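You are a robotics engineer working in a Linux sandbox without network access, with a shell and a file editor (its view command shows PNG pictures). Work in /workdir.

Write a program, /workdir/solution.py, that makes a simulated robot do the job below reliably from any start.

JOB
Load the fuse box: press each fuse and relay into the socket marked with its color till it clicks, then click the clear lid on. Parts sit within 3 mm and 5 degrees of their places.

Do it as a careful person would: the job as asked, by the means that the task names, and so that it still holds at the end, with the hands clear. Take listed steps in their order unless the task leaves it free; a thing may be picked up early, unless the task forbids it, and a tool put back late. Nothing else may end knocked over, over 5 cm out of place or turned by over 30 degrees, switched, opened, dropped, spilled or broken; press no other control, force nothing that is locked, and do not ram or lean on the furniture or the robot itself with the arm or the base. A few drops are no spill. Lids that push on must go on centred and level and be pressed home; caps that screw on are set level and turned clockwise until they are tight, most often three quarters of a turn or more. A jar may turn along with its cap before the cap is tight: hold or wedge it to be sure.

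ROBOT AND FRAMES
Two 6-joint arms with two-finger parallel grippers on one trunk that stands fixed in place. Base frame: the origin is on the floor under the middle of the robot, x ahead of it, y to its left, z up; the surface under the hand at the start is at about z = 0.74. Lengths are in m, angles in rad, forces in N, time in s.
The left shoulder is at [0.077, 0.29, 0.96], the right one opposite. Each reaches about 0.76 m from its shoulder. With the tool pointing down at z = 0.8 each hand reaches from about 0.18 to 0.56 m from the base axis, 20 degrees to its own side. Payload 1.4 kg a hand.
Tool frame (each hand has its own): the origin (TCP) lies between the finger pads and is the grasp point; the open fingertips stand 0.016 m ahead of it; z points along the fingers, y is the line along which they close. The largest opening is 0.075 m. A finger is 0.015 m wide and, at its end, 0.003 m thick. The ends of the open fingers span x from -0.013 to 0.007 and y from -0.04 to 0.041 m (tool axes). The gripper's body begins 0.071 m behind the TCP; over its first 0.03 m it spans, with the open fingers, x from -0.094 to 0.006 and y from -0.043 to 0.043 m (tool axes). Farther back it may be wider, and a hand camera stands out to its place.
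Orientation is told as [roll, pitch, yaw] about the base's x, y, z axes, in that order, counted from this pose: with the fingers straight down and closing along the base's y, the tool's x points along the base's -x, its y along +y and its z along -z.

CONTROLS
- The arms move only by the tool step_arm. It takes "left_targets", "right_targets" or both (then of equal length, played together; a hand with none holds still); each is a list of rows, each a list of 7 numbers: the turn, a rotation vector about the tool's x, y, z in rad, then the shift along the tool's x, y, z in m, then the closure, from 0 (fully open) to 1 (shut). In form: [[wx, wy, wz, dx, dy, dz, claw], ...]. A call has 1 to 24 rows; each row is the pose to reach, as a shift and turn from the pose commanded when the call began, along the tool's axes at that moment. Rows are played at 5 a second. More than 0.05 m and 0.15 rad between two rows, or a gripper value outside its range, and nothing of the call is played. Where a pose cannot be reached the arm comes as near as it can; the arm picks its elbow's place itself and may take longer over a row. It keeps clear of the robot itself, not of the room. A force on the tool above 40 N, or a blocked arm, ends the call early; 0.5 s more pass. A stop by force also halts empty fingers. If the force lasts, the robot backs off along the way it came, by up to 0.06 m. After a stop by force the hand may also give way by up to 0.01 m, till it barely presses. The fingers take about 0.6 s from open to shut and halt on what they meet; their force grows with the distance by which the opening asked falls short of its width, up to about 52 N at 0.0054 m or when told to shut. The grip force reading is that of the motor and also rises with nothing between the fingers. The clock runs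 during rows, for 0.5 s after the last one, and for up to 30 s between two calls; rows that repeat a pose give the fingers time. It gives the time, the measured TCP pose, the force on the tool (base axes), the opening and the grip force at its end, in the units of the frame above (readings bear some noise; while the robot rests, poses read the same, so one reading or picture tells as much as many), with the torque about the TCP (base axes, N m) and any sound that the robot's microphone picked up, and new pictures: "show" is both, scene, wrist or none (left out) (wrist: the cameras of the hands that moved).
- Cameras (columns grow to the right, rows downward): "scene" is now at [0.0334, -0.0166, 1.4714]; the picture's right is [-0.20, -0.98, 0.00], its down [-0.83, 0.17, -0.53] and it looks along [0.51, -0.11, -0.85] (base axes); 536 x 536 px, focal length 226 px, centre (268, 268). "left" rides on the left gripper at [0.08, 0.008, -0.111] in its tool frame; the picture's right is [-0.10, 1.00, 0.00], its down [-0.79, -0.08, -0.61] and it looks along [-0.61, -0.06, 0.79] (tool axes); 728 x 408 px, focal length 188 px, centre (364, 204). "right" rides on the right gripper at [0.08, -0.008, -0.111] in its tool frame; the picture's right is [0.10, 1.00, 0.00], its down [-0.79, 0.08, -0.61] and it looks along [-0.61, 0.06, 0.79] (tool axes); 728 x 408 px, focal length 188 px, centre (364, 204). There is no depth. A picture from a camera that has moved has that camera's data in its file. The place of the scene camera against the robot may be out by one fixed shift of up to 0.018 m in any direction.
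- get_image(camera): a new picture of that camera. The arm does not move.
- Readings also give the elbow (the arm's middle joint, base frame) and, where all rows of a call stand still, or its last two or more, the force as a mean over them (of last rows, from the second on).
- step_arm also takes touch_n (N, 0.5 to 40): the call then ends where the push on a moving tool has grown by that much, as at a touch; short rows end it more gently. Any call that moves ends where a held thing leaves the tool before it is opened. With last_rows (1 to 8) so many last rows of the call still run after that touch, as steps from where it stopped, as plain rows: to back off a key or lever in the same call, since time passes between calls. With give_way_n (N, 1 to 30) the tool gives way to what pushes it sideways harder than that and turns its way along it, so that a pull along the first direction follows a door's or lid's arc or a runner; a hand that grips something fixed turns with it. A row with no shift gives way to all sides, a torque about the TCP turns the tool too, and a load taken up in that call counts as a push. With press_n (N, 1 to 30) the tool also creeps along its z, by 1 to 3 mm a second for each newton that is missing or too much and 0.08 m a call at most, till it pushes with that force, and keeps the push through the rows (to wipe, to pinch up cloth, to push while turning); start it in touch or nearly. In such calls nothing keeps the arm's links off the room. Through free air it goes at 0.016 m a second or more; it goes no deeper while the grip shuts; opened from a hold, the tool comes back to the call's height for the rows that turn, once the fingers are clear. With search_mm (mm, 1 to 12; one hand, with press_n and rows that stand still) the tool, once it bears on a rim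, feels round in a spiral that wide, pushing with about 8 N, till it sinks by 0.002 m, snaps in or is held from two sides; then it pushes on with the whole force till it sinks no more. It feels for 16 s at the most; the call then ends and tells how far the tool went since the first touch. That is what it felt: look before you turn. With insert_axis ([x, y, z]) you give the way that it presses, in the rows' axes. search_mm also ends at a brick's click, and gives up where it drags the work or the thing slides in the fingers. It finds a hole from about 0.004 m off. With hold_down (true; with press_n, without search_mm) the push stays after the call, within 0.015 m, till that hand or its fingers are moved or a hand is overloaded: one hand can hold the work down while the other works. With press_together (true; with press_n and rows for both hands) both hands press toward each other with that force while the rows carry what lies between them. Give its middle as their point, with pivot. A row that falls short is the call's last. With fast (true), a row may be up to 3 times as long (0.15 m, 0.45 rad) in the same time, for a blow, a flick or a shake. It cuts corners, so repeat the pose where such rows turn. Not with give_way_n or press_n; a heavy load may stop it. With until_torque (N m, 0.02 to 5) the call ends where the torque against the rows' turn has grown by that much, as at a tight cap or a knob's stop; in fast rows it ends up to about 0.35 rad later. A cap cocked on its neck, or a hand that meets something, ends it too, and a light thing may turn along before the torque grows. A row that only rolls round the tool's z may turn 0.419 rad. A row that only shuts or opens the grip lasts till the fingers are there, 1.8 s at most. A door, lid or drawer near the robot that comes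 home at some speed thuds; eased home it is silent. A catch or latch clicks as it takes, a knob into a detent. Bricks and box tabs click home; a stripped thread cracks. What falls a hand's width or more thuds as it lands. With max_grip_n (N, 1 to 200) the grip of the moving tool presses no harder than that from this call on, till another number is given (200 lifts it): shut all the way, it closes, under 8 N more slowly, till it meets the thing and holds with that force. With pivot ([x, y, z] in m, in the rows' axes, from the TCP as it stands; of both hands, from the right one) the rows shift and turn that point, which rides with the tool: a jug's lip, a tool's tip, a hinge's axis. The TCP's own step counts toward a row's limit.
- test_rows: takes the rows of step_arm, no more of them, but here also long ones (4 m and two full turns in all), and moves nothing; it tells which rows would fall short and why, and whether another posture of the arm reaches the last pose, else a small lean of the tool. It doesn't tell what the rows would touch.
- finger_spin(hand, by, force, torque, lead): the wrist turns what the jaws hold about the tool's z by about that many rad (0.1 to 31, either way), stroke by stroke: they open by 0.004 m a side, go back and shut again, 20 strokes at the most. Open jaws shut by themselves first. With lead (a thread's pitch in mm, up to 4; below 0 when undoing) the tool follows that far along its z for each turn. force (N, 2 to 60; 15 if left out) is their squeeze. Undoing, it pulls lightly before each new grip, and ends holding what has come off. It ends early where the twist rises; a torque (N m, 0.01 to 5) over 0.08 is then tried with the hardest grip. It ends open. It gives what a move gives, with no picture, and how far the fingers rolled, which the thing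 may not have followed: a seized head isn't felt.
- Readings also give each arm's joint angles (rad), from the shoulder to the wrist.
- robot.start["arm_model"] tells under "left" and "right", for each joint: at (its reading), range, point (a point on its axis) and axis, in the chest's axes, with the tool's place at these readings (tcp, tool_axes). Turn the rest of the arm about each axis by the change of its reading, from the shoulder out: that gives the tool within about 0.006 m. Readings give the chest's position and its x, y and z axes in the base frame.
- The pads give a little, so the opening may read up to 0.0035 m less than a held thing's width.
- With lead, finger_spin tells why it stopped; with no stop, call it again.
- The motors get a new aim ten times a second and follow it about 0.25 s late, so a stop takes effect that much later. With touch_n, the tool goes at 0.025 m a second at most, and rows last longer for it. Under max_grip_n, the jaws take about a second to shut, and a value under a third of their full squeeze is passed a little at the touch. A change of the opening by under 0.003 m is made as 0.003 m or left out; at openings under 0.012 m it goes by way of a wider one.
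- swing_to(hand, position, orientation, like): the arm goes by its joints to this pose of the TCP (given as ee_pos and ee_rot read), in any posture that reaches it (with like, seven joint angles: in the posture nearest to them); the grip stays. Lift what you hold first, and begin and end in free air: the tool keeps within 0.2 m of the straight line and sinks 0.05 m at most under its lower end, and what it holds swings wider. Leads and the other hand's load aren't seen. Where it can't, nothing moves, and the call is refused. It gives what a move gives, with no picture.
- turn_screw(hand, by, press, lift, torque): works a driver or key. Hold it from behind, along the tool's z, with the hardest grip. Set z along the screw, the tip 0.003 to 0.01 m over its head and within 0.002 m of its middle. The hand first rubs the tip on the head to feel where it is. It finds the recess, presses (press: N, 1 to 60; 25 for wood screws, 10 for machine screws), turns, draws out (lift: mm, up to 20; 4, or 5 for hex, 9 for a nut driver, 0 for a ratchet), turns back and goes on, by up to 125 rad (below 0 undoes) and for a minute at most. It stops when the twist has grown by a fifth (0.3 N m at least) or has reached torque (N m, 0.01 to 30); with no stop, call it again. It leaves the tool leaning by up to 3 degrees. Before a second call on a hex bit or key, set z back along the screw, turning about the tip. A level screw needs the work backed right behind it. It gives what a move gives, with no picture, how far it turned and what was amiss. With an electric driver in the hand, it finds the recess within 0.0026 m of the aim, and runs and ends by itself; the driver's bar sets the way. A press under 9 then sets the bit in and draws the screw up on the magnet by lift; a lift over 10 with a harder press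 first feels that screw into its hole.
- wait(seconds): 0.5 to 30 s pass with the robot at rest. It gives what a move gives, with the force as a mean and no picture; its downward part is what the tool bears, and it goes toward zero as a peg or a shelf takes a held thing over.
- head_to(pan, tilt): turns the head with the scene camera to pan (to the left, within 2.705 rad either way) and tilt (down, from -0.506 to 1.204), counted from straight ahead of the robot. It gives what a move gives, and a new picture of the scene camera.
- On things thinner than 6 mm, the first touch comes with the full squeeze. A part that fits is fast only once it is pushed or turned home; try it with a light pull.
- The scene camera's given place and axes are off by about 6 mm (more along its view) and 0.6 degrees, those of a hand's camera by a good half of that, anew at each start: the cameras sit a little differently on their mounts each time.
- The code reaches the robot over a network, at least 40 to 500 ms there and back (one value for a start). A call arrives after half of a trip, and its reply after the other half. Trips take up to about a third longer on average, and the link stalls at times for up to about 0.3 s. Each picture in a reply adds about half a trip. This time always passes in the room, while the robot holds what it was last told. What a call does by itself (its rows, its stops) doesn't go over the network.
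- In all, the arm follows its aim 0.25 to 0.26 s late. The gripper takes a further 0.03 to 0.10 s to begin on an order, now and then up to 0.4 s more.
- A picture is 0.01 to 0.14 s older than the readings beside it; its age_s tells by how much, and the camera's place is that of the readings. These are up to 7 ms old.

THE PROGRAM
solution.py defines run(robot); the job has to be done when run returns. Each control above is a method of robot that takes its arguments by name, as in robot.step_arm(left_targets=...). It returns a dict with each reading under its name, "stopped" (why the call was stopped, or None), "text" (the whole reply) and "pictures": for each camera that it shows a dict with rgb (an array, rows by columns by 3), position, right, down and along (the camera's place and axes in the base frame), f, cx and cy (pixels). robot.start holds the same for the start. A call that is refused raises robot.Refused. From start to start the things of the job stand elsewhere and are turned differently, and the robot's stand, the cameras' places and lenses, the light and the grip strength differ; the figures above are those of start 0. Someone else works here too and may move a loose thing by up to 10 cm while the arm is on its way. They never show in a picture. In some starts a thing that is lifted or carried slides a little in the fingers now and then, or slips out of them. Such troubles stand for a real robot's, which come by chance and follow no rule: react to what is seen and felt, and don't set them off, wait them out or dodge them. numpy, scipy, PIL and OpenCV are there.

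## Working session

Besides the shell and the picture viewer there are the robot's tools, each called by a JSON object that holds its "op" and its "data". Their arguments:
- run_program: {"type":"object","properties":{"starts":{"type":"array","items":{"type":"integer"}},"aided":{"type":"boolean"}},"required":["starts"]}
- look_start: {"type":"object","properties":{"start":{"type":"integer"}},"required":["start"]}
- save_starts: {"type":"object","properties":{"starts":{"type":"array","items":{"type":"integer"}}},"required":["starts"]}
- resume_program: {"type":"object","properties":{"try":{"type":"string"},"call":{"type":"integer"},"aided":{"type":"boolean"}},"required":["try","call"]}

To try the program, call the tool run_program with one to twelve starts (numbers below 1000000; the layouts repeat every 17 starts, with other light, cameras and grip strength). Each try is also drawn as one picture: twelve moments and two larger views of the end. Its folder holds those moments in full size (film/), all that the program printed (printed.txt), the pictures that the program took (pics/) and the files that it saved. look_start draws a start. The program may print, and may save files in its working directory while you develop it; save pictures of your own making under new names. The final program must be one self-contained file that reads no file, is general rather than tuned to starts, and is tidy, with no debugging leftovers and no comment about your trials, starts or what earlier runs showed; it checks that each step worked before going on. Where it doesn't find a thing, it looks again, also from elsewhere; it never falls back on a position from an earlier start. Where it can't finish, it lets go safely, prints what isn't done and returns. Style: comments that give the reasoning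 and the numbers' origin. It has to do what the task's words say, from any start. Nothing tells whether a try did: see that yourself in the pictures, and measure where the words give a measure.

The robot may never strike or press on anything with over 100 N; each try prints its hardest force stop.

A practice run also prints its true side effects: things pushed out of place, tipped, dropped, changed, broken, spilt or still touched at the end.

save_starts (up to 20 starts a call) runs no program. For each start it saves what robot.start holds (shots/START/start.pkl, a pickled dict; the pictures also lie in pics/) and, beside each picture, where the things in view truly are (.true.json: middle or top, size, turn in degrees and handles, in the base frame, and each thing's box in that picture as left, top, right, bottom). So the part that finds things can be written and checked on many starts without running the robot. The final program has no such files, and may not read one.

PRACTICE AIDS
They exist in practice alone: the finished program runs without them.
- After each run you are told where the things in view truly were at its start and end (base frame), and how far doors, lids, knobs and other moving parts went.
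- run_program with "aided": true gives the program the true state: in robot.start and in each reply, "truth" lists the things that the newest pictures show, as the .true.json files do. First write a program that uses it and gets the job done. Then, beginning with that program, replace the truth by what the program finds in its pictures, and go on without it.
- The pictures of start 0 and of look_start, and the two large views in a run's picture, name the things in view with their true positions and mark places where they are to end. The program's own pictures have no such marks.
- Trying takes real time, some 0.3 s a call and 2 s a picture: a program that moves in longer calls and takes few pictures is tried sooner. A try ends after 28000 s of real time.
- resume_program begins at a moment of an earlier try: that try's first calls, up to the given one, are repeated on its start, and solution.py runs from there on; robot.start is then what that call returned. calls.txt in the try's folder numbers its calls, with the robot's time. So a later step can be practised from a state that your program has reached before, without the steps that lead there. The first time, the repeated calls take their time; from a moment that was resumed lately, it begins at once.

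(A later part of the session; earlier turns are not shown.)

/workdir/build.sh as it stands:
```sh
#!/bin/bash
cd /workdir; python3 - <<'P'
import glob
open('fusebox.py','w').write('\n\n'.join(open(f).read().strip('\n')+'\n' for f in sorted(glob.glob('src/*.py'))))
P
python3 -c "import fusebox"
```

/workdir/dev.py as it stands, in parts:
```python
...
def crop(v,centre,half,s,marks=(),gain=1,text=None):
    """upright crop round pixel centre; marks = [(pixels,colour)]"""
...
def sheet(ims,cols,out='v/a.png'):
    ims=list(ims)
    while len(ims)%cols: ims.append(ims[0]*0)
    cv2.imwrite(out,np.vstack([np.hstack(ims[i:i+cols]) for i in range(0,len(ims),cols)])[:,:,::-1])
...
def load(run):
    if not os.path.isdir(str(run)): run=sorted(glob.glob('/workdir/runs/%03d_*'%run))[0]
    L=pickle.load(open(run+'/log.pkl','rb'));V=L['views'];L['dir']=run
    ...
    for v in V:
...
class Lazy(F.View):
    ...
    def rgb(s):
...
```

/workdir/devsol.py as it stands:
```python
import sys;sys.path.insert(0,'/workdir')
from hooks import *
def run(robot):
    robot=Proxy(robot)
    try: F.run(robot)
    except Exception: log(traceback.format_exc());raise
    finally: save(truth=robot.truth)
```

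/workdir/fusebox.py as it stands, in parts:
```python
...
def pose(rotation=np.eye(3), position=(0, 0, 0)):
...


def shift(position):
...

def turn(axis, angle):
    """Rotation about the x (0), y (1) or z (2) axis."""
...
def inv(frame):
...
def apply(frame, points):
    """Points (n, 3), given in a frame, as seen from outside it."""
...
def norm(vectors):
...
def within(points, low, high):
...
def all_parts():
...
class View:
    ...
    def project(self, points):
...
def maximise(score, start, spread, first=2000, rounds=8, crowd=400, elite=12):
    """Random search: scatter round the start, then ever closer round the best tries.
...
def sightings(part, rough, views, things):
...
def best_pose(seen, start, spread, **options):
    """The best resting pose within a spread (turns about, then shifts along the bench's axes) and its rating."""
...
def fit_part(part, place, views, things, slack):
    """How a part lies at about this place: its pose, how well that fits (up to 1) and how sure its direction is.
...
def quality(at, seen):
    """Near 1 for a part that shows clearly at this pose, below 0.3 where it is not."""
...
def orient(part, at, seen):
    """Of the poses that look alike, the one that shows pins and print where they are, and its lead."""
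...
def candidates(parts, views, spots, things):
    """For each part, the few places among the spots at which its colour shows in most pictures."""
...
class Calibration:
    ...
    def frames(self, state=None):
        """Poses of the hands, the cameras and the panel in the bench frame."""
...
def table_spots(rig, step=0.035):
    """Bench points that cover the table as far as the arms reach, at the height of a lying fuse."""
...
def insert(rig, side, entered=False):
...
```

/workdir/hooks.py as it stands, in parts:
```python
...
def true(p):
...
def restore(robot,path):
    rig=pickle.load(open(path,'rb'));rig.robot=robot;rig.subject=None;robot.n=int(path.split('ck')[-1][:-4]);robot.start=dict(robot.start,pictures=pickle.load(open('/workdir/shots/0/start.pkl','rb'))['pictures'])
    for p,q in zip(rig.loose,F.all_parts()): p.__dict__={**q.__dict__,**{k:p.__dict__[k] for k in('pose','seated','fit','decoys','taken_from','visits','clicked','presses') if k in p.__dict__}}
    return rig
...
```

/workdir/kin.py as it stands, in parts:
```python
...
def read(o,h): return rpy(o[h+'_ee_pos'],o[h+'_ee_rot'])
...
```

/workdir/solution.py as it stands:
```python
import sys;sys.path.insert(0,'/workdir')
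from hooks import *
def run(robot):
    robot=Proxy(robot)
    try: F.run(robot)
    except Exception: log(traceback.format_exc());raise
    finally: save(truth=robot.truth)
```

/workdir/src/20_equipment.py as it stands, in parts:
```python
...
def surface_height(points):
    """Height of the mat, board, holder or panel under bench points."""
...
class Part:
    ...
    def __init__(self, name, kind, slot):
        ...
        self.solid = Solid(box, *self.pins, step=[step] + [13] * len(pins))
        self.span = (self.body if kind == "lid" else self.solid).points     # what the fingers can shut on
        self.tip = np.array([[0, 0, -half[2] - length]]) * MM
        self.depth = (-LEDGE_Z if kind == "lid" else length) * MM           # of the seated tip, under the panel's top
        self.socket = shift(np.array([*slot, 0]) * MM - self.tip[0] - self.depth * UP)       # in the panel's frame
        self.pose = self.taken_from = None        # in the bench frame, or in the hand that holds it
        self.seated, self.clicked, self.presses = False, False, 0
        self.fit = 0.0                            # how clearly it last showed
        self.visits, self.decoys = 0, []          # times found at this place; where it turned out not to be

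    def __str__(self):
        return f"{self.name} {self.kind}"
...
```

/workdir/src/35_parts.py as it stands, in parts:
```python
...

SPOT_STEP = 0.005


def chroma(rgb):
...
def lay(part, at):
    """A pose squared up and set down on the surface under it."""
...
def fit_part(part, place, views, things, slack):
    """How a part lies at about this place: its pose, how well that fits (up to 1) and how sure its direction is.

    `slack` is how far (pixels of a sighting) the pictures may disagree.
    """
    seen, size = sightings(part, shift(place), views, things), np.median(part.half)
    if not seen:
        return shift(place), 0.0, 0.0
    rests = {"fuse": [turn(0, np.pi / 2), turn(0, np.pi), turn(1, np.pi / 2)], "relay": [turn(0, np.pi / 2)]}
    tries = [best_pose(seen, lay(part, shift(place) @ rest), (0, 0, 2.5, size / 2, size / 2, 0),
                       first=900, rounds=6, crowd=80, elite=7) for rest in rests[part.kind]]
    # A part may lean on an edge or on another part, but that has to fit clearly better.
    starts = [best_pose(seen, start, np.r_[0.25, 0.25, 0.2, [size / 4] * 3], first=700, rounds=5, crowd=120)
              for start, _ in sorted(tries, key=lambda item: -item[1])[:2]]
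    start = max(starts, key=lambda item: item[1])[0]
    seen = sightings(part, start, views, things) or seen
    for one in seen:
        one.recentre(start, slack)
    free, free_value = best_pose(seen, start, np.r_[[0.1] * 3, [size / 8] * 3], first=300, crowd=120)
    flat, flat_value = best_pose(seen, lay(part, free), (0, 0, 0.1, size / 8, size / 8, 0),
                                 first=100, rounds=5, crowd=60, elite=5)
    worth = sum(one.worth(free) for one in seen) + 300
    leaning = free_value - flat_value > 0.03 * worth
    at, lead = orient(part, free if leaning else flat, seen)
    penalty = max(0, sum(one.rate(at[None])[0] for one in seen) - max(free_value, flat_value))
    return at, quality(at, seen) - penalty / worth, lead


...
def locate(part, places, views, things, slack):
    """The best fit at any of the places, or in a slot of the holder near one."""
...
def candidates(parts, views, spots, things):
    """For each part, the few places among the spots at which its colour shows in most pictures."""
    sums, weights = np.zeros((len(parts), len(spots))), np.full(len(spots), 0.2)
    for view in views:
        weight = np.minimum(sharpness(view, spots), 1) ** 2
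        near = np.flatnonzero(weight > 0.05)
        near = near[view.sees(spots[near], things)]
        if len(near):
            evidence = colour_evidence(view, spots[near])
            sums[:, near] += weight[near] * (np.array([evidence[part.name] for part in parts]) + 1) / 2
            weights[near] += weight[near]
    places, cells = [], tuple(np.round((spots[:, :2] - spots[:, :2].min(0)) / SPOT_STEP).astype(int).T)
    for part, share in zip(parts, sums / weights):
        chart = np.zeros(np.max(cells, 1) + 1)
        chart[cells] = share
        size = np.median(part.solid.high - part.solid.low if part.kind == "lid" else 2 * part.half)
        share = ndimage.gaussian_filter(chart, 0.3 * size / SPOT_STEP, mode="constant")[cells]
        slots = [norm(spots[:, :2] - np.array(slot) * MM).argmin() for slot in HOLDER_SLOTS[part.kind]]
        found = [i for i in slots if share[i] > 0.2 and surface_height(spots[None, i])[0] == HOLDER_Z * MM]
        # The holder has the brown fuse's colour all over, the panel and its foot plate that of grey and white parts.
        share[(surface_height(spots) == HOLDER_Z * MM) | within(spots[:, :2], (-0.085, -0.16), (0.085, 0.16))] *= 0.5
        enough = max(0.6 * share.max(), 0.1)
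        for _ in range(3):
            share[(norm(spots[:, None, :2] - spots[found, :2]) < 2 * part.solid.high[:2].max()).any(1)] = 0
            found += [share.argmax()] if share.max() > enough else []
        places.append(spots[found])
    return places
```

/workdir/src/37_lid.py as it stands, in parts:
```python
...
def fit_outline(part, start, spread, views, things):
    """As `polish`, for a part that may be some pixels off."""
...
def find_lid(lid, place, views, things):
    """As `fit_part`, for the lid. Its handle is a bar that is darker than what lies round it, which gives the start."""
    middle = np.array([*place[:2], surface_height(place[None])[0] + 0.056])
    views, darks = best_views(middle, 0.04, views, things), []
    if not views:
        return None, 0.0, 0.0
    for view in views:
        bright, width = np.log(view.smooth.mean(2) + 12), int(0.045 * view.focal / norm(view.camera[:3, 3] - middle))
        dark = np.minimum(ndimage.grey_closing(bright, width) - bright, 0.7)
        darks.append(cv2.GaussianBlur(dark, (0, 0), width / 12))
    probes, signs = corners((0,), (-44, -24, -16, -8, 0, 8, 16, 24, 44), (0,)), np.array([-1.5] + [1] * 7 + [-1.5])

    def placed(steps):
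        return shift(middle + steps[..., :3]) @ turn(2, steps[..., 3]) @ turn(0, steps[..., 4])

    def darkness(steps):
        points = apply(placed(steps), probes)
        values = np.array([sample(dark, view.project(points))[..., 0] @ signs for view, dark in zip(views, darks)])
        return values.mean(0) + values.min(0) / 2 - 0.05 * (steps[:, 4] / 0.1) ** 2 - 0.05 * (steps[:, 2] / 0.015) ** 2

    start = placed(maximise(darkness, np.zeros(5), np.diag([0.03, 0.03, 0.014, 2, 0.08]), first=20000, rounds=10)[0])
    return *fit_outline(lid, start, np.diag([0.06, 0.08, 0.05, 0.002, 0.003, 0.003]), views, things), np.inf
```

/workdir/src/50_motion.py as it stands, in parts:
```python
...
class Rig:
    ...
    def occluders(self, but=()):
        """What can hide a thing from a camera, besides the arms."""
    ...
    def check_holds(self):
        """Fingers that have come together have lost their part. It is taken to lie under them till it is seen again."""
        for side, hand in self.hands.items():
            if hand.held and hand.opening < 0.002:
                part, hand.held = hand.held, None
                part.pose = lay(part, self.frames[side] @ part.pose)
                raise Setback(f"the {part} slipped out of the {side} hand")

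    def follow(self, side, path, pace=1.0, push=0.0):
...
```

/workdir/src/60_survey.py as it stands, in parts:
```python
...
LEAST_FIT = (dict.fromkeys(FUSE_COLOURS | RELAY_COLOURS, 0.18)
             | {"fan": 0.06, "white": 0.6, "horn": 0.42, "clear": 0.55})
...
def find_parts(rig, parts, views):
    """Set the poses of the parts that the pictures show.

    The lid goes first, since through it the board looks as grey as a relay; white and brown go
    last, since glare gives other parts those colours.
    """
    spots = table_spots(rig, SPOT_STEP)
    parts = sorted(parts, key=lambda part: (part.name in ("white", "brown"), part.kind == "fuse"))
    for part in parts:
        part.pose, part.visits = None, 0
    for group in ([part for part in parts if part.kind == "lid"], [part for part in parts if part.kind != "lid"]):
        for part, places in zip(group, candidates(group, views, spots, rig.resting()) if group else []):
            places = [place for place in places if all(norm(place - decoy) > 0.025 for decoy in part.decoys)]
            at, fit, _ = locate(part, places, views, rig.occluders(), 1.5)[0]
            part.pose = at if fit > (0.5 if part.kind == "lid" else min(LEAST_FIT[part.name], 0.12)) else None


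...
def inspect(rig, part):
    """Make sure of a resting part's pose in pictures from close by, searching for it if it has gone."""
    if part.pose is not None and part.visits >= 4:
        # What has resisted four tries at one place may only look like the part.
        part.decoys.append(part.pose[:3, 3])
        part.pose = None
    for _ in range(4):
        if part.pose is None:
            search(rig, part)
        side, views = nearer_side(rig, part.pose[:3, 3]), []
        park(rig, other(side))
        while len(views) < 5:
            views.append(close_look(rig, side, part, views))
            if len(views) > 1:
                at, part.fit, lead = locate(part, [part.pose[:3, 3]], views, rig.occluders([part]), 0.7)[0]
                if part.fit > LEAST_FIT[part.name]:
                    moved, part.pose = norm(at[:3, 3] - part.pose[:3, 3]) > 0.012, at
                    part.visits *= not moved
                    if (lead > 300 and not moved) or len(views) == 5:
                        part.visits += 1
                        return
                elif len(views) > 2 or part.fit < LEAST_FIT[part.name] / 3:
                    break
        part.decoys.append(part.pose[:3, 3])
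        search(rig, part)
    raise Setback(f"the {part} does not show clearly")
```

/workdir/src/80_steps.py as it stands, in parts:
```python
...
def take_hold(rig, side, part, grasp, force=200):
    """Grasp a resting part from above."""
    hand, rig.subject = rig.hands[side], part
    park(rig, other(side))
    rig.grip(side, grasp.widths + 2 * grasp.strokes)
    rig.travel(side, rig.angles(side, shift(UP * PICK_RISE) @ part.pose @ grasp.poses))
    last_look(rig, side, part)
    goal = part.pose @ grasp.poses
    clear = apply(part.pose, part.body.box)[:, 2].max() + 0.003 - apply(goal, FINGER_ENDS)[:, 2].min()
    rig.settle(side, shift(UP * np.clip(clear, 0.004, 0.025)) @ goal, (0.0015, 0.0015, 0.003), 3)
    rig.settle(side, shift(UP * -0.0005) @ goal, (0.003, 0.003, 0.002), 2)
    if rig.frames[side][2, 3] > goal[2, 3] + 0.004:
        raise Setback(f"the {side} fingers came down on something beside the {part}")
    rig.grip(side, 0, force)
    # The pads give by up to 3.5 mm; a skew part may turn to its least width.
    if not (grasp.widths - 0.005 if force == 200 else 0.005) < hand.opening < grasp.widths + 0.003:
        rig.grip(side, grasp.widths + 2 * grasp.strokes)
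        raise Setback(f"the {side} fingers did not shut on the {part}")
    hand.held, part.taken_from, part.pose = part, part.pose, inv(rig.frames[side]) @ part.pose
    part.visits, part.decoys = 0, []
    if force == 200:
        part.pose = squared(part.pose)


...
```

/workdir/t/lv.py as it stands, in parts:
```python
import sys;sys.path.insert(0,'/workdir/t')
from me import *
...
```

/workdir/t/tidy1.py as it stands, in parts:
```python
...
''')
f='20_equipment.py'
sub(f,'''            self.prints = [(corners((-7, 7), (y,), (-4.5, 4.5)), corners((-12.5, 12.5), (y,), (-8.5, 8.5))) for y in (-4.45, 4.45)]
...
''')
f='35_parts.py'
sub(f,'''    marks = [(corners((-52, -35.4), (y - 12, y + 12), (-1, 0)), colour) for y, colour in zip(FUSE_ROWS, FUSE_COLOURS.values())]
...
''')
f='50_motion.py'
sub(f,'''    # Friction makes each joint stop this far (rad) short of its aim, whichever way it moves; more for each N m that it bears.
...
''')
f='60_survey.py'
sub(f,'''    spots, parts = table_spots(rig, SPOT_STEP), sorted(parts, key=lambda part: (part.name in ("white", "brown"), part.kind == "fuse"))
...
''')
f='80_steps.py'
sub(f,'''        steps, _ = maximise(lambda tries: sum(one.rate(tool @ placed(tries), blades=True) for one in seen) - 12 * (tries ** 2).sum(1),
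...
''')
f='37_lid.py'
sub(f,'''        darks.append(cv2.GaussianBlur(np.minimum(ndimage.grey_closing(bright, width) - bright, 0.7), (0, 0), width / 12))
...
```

View /workdir/v/a.png

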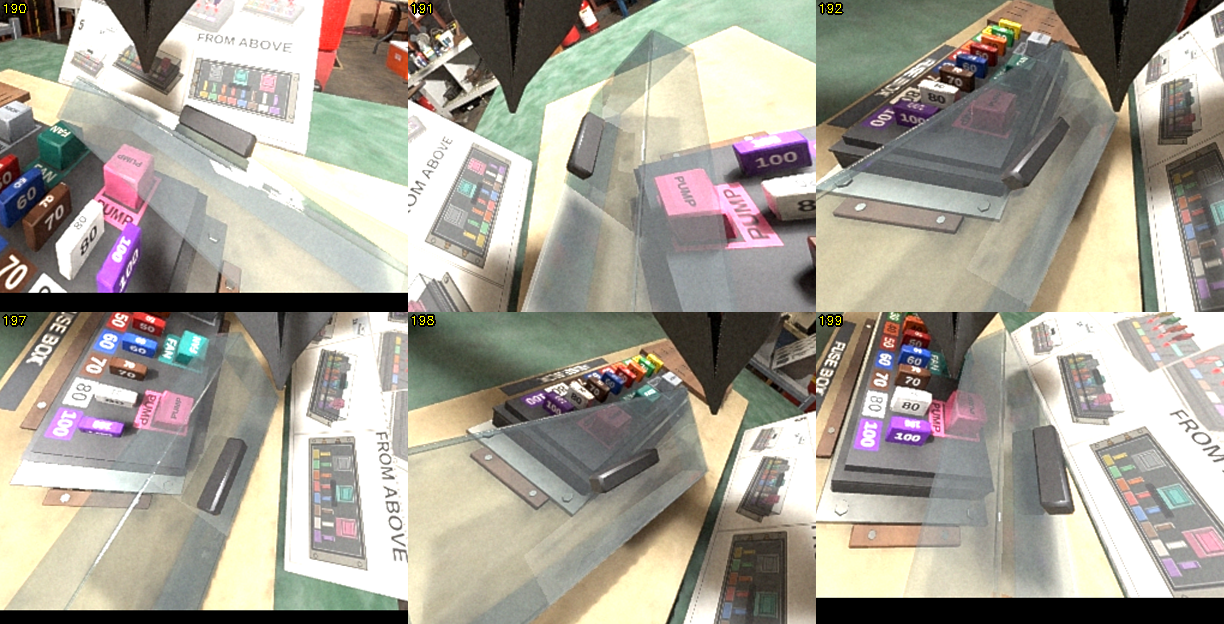

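```bash
cd /workdir; cat > t/p.py <<'EOF'
def sub(f,a,b):
    p='/workdir/src/'+f;s=open(p).read()
    assert s.count(a)==1,(f,a,s.count(a))
    open(p,'w').write(s.replace(a,b))
EOF
cat > t/e1.py <<'EOF'
import sys;sys.path.insert(0,'/workdir/t')
from p import sub
sub('37_lid.py','''    start = placed(maximise(darkness, np.zeros(5), np.diag([0.03, 0.03, 0.014, 2, 0.08]), first=20000, rounds=10)[0])
    return *fit_outline(lid, start, np.diag([0.06, 0.08, 0.05, 0.002, 0.003, 0.003]), views, things), np.inf
''','''    # It mostly lies level. Once dropped, it may lean on the panel by 40 degrees, but that has to fit clearly better.
    fits = []
    for wider, leans in ((1, [0]), (2, np.arange(-3, 4) * 0.2)):
        spread = np.diag([0.03, 0.03, 0.014 * wider, 2, 0.08 * wider])
        start = placed(maximise(darkness, np.zeros(5), spread, first=20000 * wider, rounds=10)[0])
        for lean in leans:
            at, fit = fit_outline(lid, start @ turn(1, lean), np.diag([0.06, 0.08, 0.05, 0.002, 0.003, 0.003]), views, things)
            fits.append((at, fit - 0.04 * (wider - 1), np.inf))
        if fits[0][1] > 0.65:
            break
    return max(fits, key=lambda fit: fit[1])
''')
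EOF
./py t/e1.py; ./build.sh
cat > t/lid62.py <<'EOF'
from dev import *
import time
L=load('/workdir/runs/031_start62');V=L['views'];P={p.name:p for p in F.all_parts()};lid=P['clear']
things=[(np.eye(4),F.FIXTURES),(np.eye(4),F.LEAFLET)]+[(a,P[n].solid) for n,a in V[195].parts.items() if n!='clear']
class R: pass
rig=R();rig.frames=V[195].frames
for idx in ([190,191],[190,191,192],[193,194,195,196],[197,198],[197,198,199],[200,201,202],list(range(203,215))):
    vs=[V[i] for i in idx];t=time.time()
    places=F.candidates([lid],vs,F.table_spots(rig,F.SPOT_STEP),things[2:])[0]
    out=[]
    for pl in [V[idx[0]].parts['clear'][:3,3] if V[idx[0]].parts['clear'] is not None else np.array([.07,-.117,0])]+list(places):
        at,q,_=F.find_lid(lid,pl,vs,things)
        if at is None: continue
        c=F.apply(at,np.array([[0,0,(lid.tip[0,2]+lid.half[2])/2]]))[0]
        out.append('%s->e%s t%.0f q%.2f'%((pl[:2]*1e3).round(),((c-vs[0].true['clear']['c'])*1e3).round(),np.degrees(np.arccos(at[2,2])),q))
    print(idx[0],len(idx),'%.0fs'%(time.time()-t),*out,sep=' | ')
EOF
./py t/lid62.py
```

```text
190 | 2 | 8s | [  68. -119.]->e[-75.  -7. -56.] t39 q0.46 | [  80. -195.]->e[ 47.   6. -44.] t40 q0.43
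190 | 3 | 16s | [  68. -119.]->e[-75.  66. -22.] t18 q0.45 | [  70. -195.]->e[-101.    2.  -66.] t13 q0.56 | [130.  40.]->e[126.  77. -21.] t38 q0.56
193 | 4 | 20s | [  68. -119.]->e[ 7. -2. -4.] t18 q0.58 | [  45. -210.]->e[ 1.  0. -0.] t35 q0.91
197 | 2 | 11s | [  84. -120.]->e[1. 0. 0.] t35 q0.86 | [  55. -180.]->e[1. 0. 0.] t35 q0.86
197 | 3 | 17s | [  84. -120.]->e[ 9. -0. -5.] t16 q0.61 | [  65. -175.]->e[ 1.  0. -0.] t35 q0.82 | [125.  60.]->e[ 34. 264. -43.] t4 q0.68
200 | 3 | 15s | [  84. -120.]->e[ 1.  0. -0.] t35 q0.87 | [  45. -200.]->e[ 1.  0. -0.] t35 q0.87
203 | 12 | 11s | [  70. -117.]->e[-83.  65. -23.] t14 q0.43 | [ 110. -155.]->e[ 31.  11. -24.] t13 q0.39
```

```bash
cd /workdir; grep -h "INSPECT clear" runs/02[2-9]*/log.txt runs/03*/log.txt | grep -o " q0...  *at" | sort | uniq -c | tr -s ' \n' ' '
cat > t/e1.py <<'EOF'
import sys;sys.path.insert(0,'/workdir/t')
from p import sub
s=open('/workdir/src/37_lid.py').read()
i=s.index('    # It mostly lies level.')
s=s[:i]+'''    def handle(rise, tilt):
        spread = np.diag([0.03, 0.03, rise, 2, tilt])
        return placed(maximise(darkness, np.zeros(5), spread, first=20000, rounds=10)[0])

    def fitted(start):
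        return fit_outline(lid, start, np.diag([0.06, 0.08, 0.05, 0.002, 0.003, 0.003]), views, things)

    at, fit = fitted(handle(0.014, 0.08))
    if fit < 0.65:
        # Once dropped, it may lean on the panel by 40 degrees. With so many poses tried, chance fits reach 0.7.
        leaning = handle(0.025, 0.15)
        for step in (0.2, 0.12):
            leaning, share = max(map(fitted, leaning @ turn(1, np.arange(-3, 4) * step)), key=lambda item: item[1])
            at, fit = (leaning, share) if share > max(fit, 0.74) else (at, fit)
    return at, fit, np.inf
'''
open('/workdir/src/37_lid.py','w').write(s)
EOF
./py t/e1.py; ./build.sh; ./py t/lid62.py
```

```text
 1 q0.64 at 1 q0.76 at 1 q0.85 at 1 q0.86 at 1 q0.88 at 1 q0.89 at 2 q0.90 at 2 q0.92 at 2 q0.93 at 4 q0.94 at 2 q0.95 at 4 q0.96 at 2 q0.97 at 190 | 2 | 15s | [  68. -119.]->e[-78.  12. -55.] t23 q0.30 | [  80. -195.]->e[ 41.   1. -46.] t23 q0.42
190 | 3 | 28s | [  68. -119.]->e[-75.  66. -22.] t18 q0.44 | [  70. -195.]->e[ 9. -2. -5.] t17 q0.49 | [130.  40.]->e[130.  84. -25.] t12 q0.54
193 | 4 | 39s | [  68. -119.]->e[ 1.  0. -0.] t35 q0.95 | [  45. -210.]->e[ 1.  0. -0.] t35 q0.95
197 | 2 | 21s | [  84. -120.]->e[1. 0. 0.] t35 q0.90 | [  55. -180.]->e[1. 0. 0.] t35 q0.90
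197 | 3 | 36s | [  84. -120.]->e[-76.  61. -17.] t21 q0.45 | [  65. -175.]->e[ 1.  0. -0.] t35 q0.86 | [125.  60.]->e[ 33. 264. -43.] t6 q0.53
200 | 3 | 30s | [  84. -120.]->e[ 1.  0. -0.] t35 q0.91 | [  45. -200.]->e[ 1.  0. -0.] t35 q0.91
203 | 12 | 21s | [  70. -117.]->e[ 31.  17. -15.] t19 q0.35 | [ 110. -155.]->e[ 27.   9. -23.] t14 q0.36
```

```bash
cd /workdir; sed -i 's/    if fit < 0.65:/    if fit < 0.74:/' src/37_lid.py; ./build.sh; grep -n -A14 "INJECT" runs/031_start63/log.txt | tail -16 | cut -c1-180
cat > t/w63.py <<'EOF'
from dev import *
L=load('/workdir/runs/031_start63');V=L['views']
import re
n0=[int(l[1:].split()[0]) for l in open(L['dir']+'/log.txt') if 'white fuse slipped' in l][0]
i=[v for v in V if n0<v.n][:12]
ims=[]
for v in i:
    c=v.true['white']['c'];d=np.linalg.norm(v.camera[:3,3]-c);h=.05*188/max((F.inv(v.camera)@np.r_[c,1])[2],.03)
    im=crop(v,v.project(c[None])[0],h,120/h,gain=1.,text='%d %d'%(v.index,v.n));ims.append(cv2.resize(im,(240,240)))
sheet(ims,6);print(i[0].true['white'])
EOF
./py t/w63.py
```

```text
--
187:[833 1689]    INJECT drop at[31. 69. 28.] e[ 1.3 -0.4 -0. ] tilt 0.3/1
188-[837 1696]    settle r 2 [-0.7 -0.3  3.9] [  0.2   8.4   1.6 -12.8   0.8  -2.5]
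189-[839 1696]   measure#56 d [ 0.2 -0.8  0.6] [ 3.8 -0.1  9.5] at[32. 70. 18.] e[ 1.7 -0.4  0.6] tilt 0.6/1 0.73 0.73
190-[843 1703]    settle r 4 [1.4 0.8 2.6] [  1.4   5.    4.1 -10.5   1.4  -0.6]
191-[844 1705]    push 3 at[32. 70. 14.] e[ 2.3 -1.4 -0.3] tilt 0.2/1 [ 2.  -0.6  9. ]
192-[847 1708] ! None ['heard: snap']
193-[847 1708]    push 16 at[31. 69.  5.] e[ 0.3 -1.8 -2.8] tilt 0.3/1 [ 1.  -1.4 19.7]
194-[850 1710]   measure#57 d [-0.6  1.5 -0.6] [-0.4  0.2  1.4] at[32. 70.  7.] e[ 1.  -0.6 -1. ] tilt 1.2/1 0.78 0.76
195-[852 1714]  SEATED horn relay at[32. 70.  7.] e[ 1.  -1.  -0.5] tilt 0.0/0
196-[857 1725] INSPECT yellow fuse v219-220 q1.18 at[ 10. 275. -22.] e[ 1.   0.  -0.6] tilt 0.0/0
197-[857 1725]  pick left w9 s8 m4.4 y[0. 1. 0.] z[ 0.5  0.  -0.9] p[-7.  0. 12.] ()
198-[864 1737]  picked w8.0 at[  9. 276.  12.] e[ 1.3 -0.4 -0.6] tilt 0.5/0
199-[869 1743]   measure#59 d [-0.3 -1.5  0.2] [ 0.5 -0.4 -0.3] at[-18.  94.  29.] e[ 1.  -1.2 -0.3] tilt 1.3/0 0.90 0.70
200-[873 1748]   measure#60 d [-0.6  0.2  0.3] [-0.1  0.2  0. ] at[-18.  95.  22.] e[ 1.3 -0.5 -0.3] tilt 0.6/2 0.87 0.73
201-[876 1754]    push 3 at[-18.  95.   9.] e[ 0.1  1.1 -2.3] tilt 0.1/2 [-2.   1.6  5.2]
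{'name': 'white maxi fuse', 'centre': [0.489, -0.256, 0.808], 'size': [0.009, 0.029, 0.034], 'yaw': 90.0, 'tilt': 33, 'foot_top_z': [0.788, 0.827], 'n': 325, 'c': array([-0. , -0.1,  0. ])}
```

View /workdir/v/a.png

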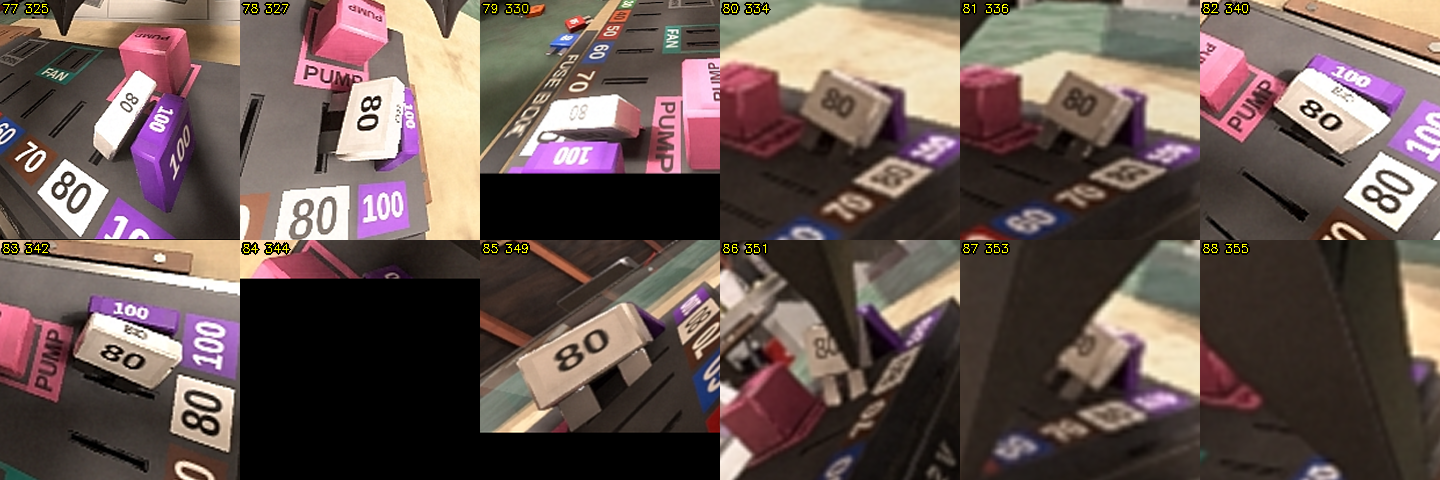

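```bash
cd /workdir; grep -n -A22 "white fuse slipped" runs/031_start63/log.txt | cut -c1-150
```

```text
76:[318 690] >> the white fuse slipped out of the right hand
77-[330 720]  search white fuse q0.39
78-[344 745]  found at[-105.   36.  -20.] e[-88.7 112.3 -33.3] tilt 109.8/33
79-[351 763]  search white fuse q0.00
80-[363 785]  found at[-104.   -7.  -25.] e[-87.8  69.1 -37.8] tilt 149.8/33
81-[369 800]  search white fuse q0.00
82-[411 878]  found at[-185.  325.  -42.] e[-169.3  401.3  -55.3] tilt 80.3/33
83-[418 895]  search white fuse q0.00
84-[426 908]  found at[-120.  140.  -40.] e[-104.4  216.5  -53.1] tilt 135.6/33
85-[426 908] >> the white fuse does not show clearly
86-[432 922]  search white fuse q0.00
87-[468 987] >> the white fuse is nowhere to be seen
88-[475 1003] INSPECT brown fuse v136-137 q0.73 at[ 23. 369. -51.] e[1.9 1.2 0.4] tilt 90.0/90
89-[475 1003]  pick left w29 s8 m3.1 y[-1.  0.  0.] z[-0. -1. -0.] p[ 0. 12. -3.] ()
90-[482 1014]  picked w28.0 at[ 23. 369. -16.] e[1.8 1.2 0.7] tilt 89.9/90
91-[488 1024]   measure#22 d [-0.1 -0.9  0.7] [1.4 0.2 0.7] at[-65. 129.  93.] e[ 0.9 -0.6 -0.8] tilt 40.5/40 0.65 0.81
92-[492 1031]    take w8.0
93-[494 1034]  passed w8.0 [-7. -0. 16.] [ 0.5  0.  -0.9] at[-65. 130.  93.] e[ 0.9 -0.4 -0.6] tilt 40.5/40
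94-[500 1047]   measure#23 d [ 0.3 -1.4 -0.1] [-0.   0.2 -0.4] at[-17. -42.  30.] e[ 0.7  0.3 -0.1] tilt 1.4/1 0.87 0.89
95-[503 1050]   measure#24 d [ 0.5  0.6 -0.3] [ 0.2 -0.2 -0. ] at[-19. -41.  21.] e[ 0.2 -0.3 -0.2] tilt 0.9/2 0.88 0.88
96-[506 1056]    push 3 at[-18. -40.  12.] e[ 0.4  0.7 -0.6] tilt 0.1/1 [ 1.3 -0.7  5.7]
97-[509 1059] ! None ['heard: snap']
98-[509 1059]    push 16 at[-19. -41.   2.] e[-2.3  0.2 -2.8] tilt 0.5/1 [-2.9 -0.6 18.4]
```

```bash
cd /workdir; cat > t/w63.py <<'EOF'
from dev import *
import time
L=load('/workdir/runs/031_start63');V=L['views'];P={p.name:p for p in F.all_parts()};w=P['white']
things=[(np.eye(4),F.FIXTURES),(np.eye(4),F.LEAFLET)]+[(a,P[n].solid) for n,a in V[77].parts.items() if n!='white' and a is not None]
def show(at,q):
    c=F.apply(at,np.array([[0,0,(w.tip[0,2]+w.half[2])/2]]))[0]
    return 'e%s t%.0f q%.2f'%(((c-V[77].true['white']['c'])*1e3).round(),np.degrees(np.arccos(at[2,2])),q)
ims=[]
for idx in ([77,78],[77,78,79],[80,81,82,83,84]):
    vs=[V[i] for i in idx];pl=V[77].parts['white'][:3,3];t=time.time()
    at,q,lead=F.fit_part(w,pl,vs,things,.7);print(idx,show(at,q),lead,time.time()-t)
    for k in range(3):
        seen=F.sightings(w,F.shift(pl),vs,things);t=time.time()
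        at,val=F.best_pose(seen,F.shift(pl+[0,0,.008]),(1,1,2,.006,.006,.006),first=6000)
        seen=F.sightings(w,at,vs,things);at,lead=F.orient(w,at,seen)
        print('   free',show(at,F.quality(at,seen)),val,lead,time.time()-t)
    for s in seen[:3]:
        ims+=[cv2.resize(s.rgb.astype(np.uint8),(192,192)),cv2.resize(np.dstack([np.clip(-s.own,0,1)*255,np.clip(s.own,0,1)*255,~s.seen*120]).astype(np.uint8),(192,192),interpolation=0)]
sheet(ims,6)
EOF
./py t/w63.py
```

```text
[77, 78] e[-12.   6.   7.] t150 q0.26 37.95808407119824 0.4395787715911865
   free e[-11.  -2.  -1.] t60 q0.17 1579.6180305878988 31.996015940418744 0.2980680465698242
   free e[-13.   8.   8.] t134 q0.24 1693.0319534648822 105.67649879422255 0.30376243591308594
   free e[-12.  -2.   1.] t66 q0.14 1536.3106631111602 64.65074060661233 0.29359912872314453
[77, 78, 79] e[-6.  4. -5.] t97 q0.37 253.8098673127054 0.6091809272766113
   free e[ 1. -0. -0.] t32 q0.69 2423.1303694264616 593.4831984478615 0.44630908966064453
   free e[-12.  11.   4.] t110 q0.19 2044.218213087816 10.713958884746773 0.43560004234313965
   free e[-17.   9.  -5.] t77 q0.43 2061.3909215592143 336.0420565638156 0.4359567165374756
[80, 81, 82, 83, 84] e[1. 2. 1.] t84 q0.67 112.32482573324273 0.8558552265167236
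   free e[ 1.  0. -1.] t35 q0.81 2160.3056175414413 417.2093922697361 0.6170229911804199
   free e[ 1.  0. -0.] t35 q0.82 2141.434563845179 452.15343277993463 0.63234543800354
   free e[ 1.  0. -1.] t36 q0.82 2158.322153390817 455.4159859136859 0.6260030269622803
```

```bash
cd /workdir; cat > t/e1.py <<'EOF'
import sys;sys.path.insert(0,'/workdir/t')
from p import sub
sub('35_parts.py','''    start = max(starts, key=lambda item: item[1])[0]
''','''    if within(place[:2], *PANEL_ZONE):
        # What has dropped on the panel can stand at any angle between the seated parts.
        middle = shift([*place[:2], surface_height(place[None])[0] + 0.015])
        starts += [best_pose(seen, middle, (1, 1, 2, 0.007, 0.007, 0.006), first=6000) for _ in range(8)]
    start = max(starts, key=lambda item: item[1])[0]
''')
sub('35_parts.py','''within(spots[:, :2], (-0.085, -0.16), (0.085, 0.16))''','''within(spots[:, :2], *PANEL_ZONE)''')
sub('35_parts.py','''SPOT_STEP = 0.005
''','''SPOT_STEP = 0.005
PANEL_ZONE = (-0.085, -0.16), (0.085, 0.16)       # the panel with its foot plate and stops
''')
sub('20_equipment.py','''        self.visits, self.decoys = 0, []          # times found at this place; where it turned out not to be
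''','''        self.visits, self.decoys = 0, []          # times found at this place; where it turned out not to be
        self.dropped_at = []                      # where it fell, if it has not been picked up since
''')
sub('50_motion.py','''                part.pose = lay(part, self.frames[side] @ part.pose)
''','''                part.pose = lay(part, self.frames[side] @ part.pose)
                part.dropped_at = [part.pose[:3, 3].copy()]
''')
sub('80_steps.py','''    part.visits, part.decoys = 0, []
''','''    part.visits, part.decoys, part.dropped_at = 0, [], []
''')
sub('60_survey.py','''            at, fit, _ = locate(part, places, views, rig.occluders(), 1.5)[0]
''','''            at, fit, _ = locate(part, places + part.dropped_at, views, rig.occluders(), 1.5)[0]
''')
sub('60_survey.py','''                elif len(views) > 2 or part.fit < LEAST_FIT[part.name] / 3:
''','''                elif part.fit < LEAST_FIT[part.name] * (len(views) - 1) / 3.5:
''')
EOF
./py t/e1.py; ./build.sh; sed -i 's/    for k in range(3):/    for k in range(0):/' t/w63.py; ./py t/w63.py;  ./py t/w63.py | head -0; sed -i "s/'clicked','presses')/'clicked','presses','dropped_at')/" hooks.py
```

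```text
[77, 78] e[-13.   7.   7.] t138 q0.25 151.85541122028596 1.8291146755218506Traceback (most recent call last):
  File "/workdir/t/w63.py", line 17, in <module>
    for s in seen[:3]:
             ^^^^
NameError: name 'seen' is not defined. Did you mean: 'sheet'?
Traceback (most recent call last):
  File "/workdir/t/w63.py", line 17, in <module>
    for s in seen[:3]:
             ^^^^
NameError: name 'seen' is not defined. Did you mean: 'sheet'?
Exception ignored on flushing sys.stdout:
BrokenPipeError: [Errno 32] Broken pipe
```

```bash
cd /workdir; sed -i '/for s in seen\[:3\]/,$d' t/w63.py; sed -i 's/for idx in (\(.*\)):/for idx in (\1)*3:/' t/w63.py; ./py t/w63.py
```

```text
[77, 78] e[-13.   7.   7.] t138 q0.25 151.85541122028596 1.722954273223877
[77, 78, 79] e[-8.  0.  1.] t100 q0.20 128.51502938025143 2.3409793376922607
[80, 81, 82, 83, 84] e[ 1.  0. -1.] t38 q0.82 443.79487767410194 3.4325029850006104
[77, 78] e[-13.   8.   7.] t132 q0.26 98.3949274365225 1.772733211517334
[77, 78, 79] e[0. 2. 1.] t42 q0.70 602.8485565017021 2.5438759326934814
[80, 81, 82, 83, 84] e[ 1.  0. -1.] t39 q0.82 420.6581689251142 3.5711686611175537
[77, 78] e[-13.   8.   7.] t133 q0.26 92.60095139593892 1.8439795970916748
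[77, 78, 79] e[-8.  1. -1.] t98 q0.19 175.62085018180503 2.5853328704833984
[80, 81, 82, 83, 84] e[ 1.  0. -1.] t38 q0.82 413.95109314202193 3.4504237174987793
```

```bash
cd /workdir; awk 'length>120 {print FILENAME":"FNR": "length}' src/*.py; cp devsol.py solution.py
```

```text
(no output)
```

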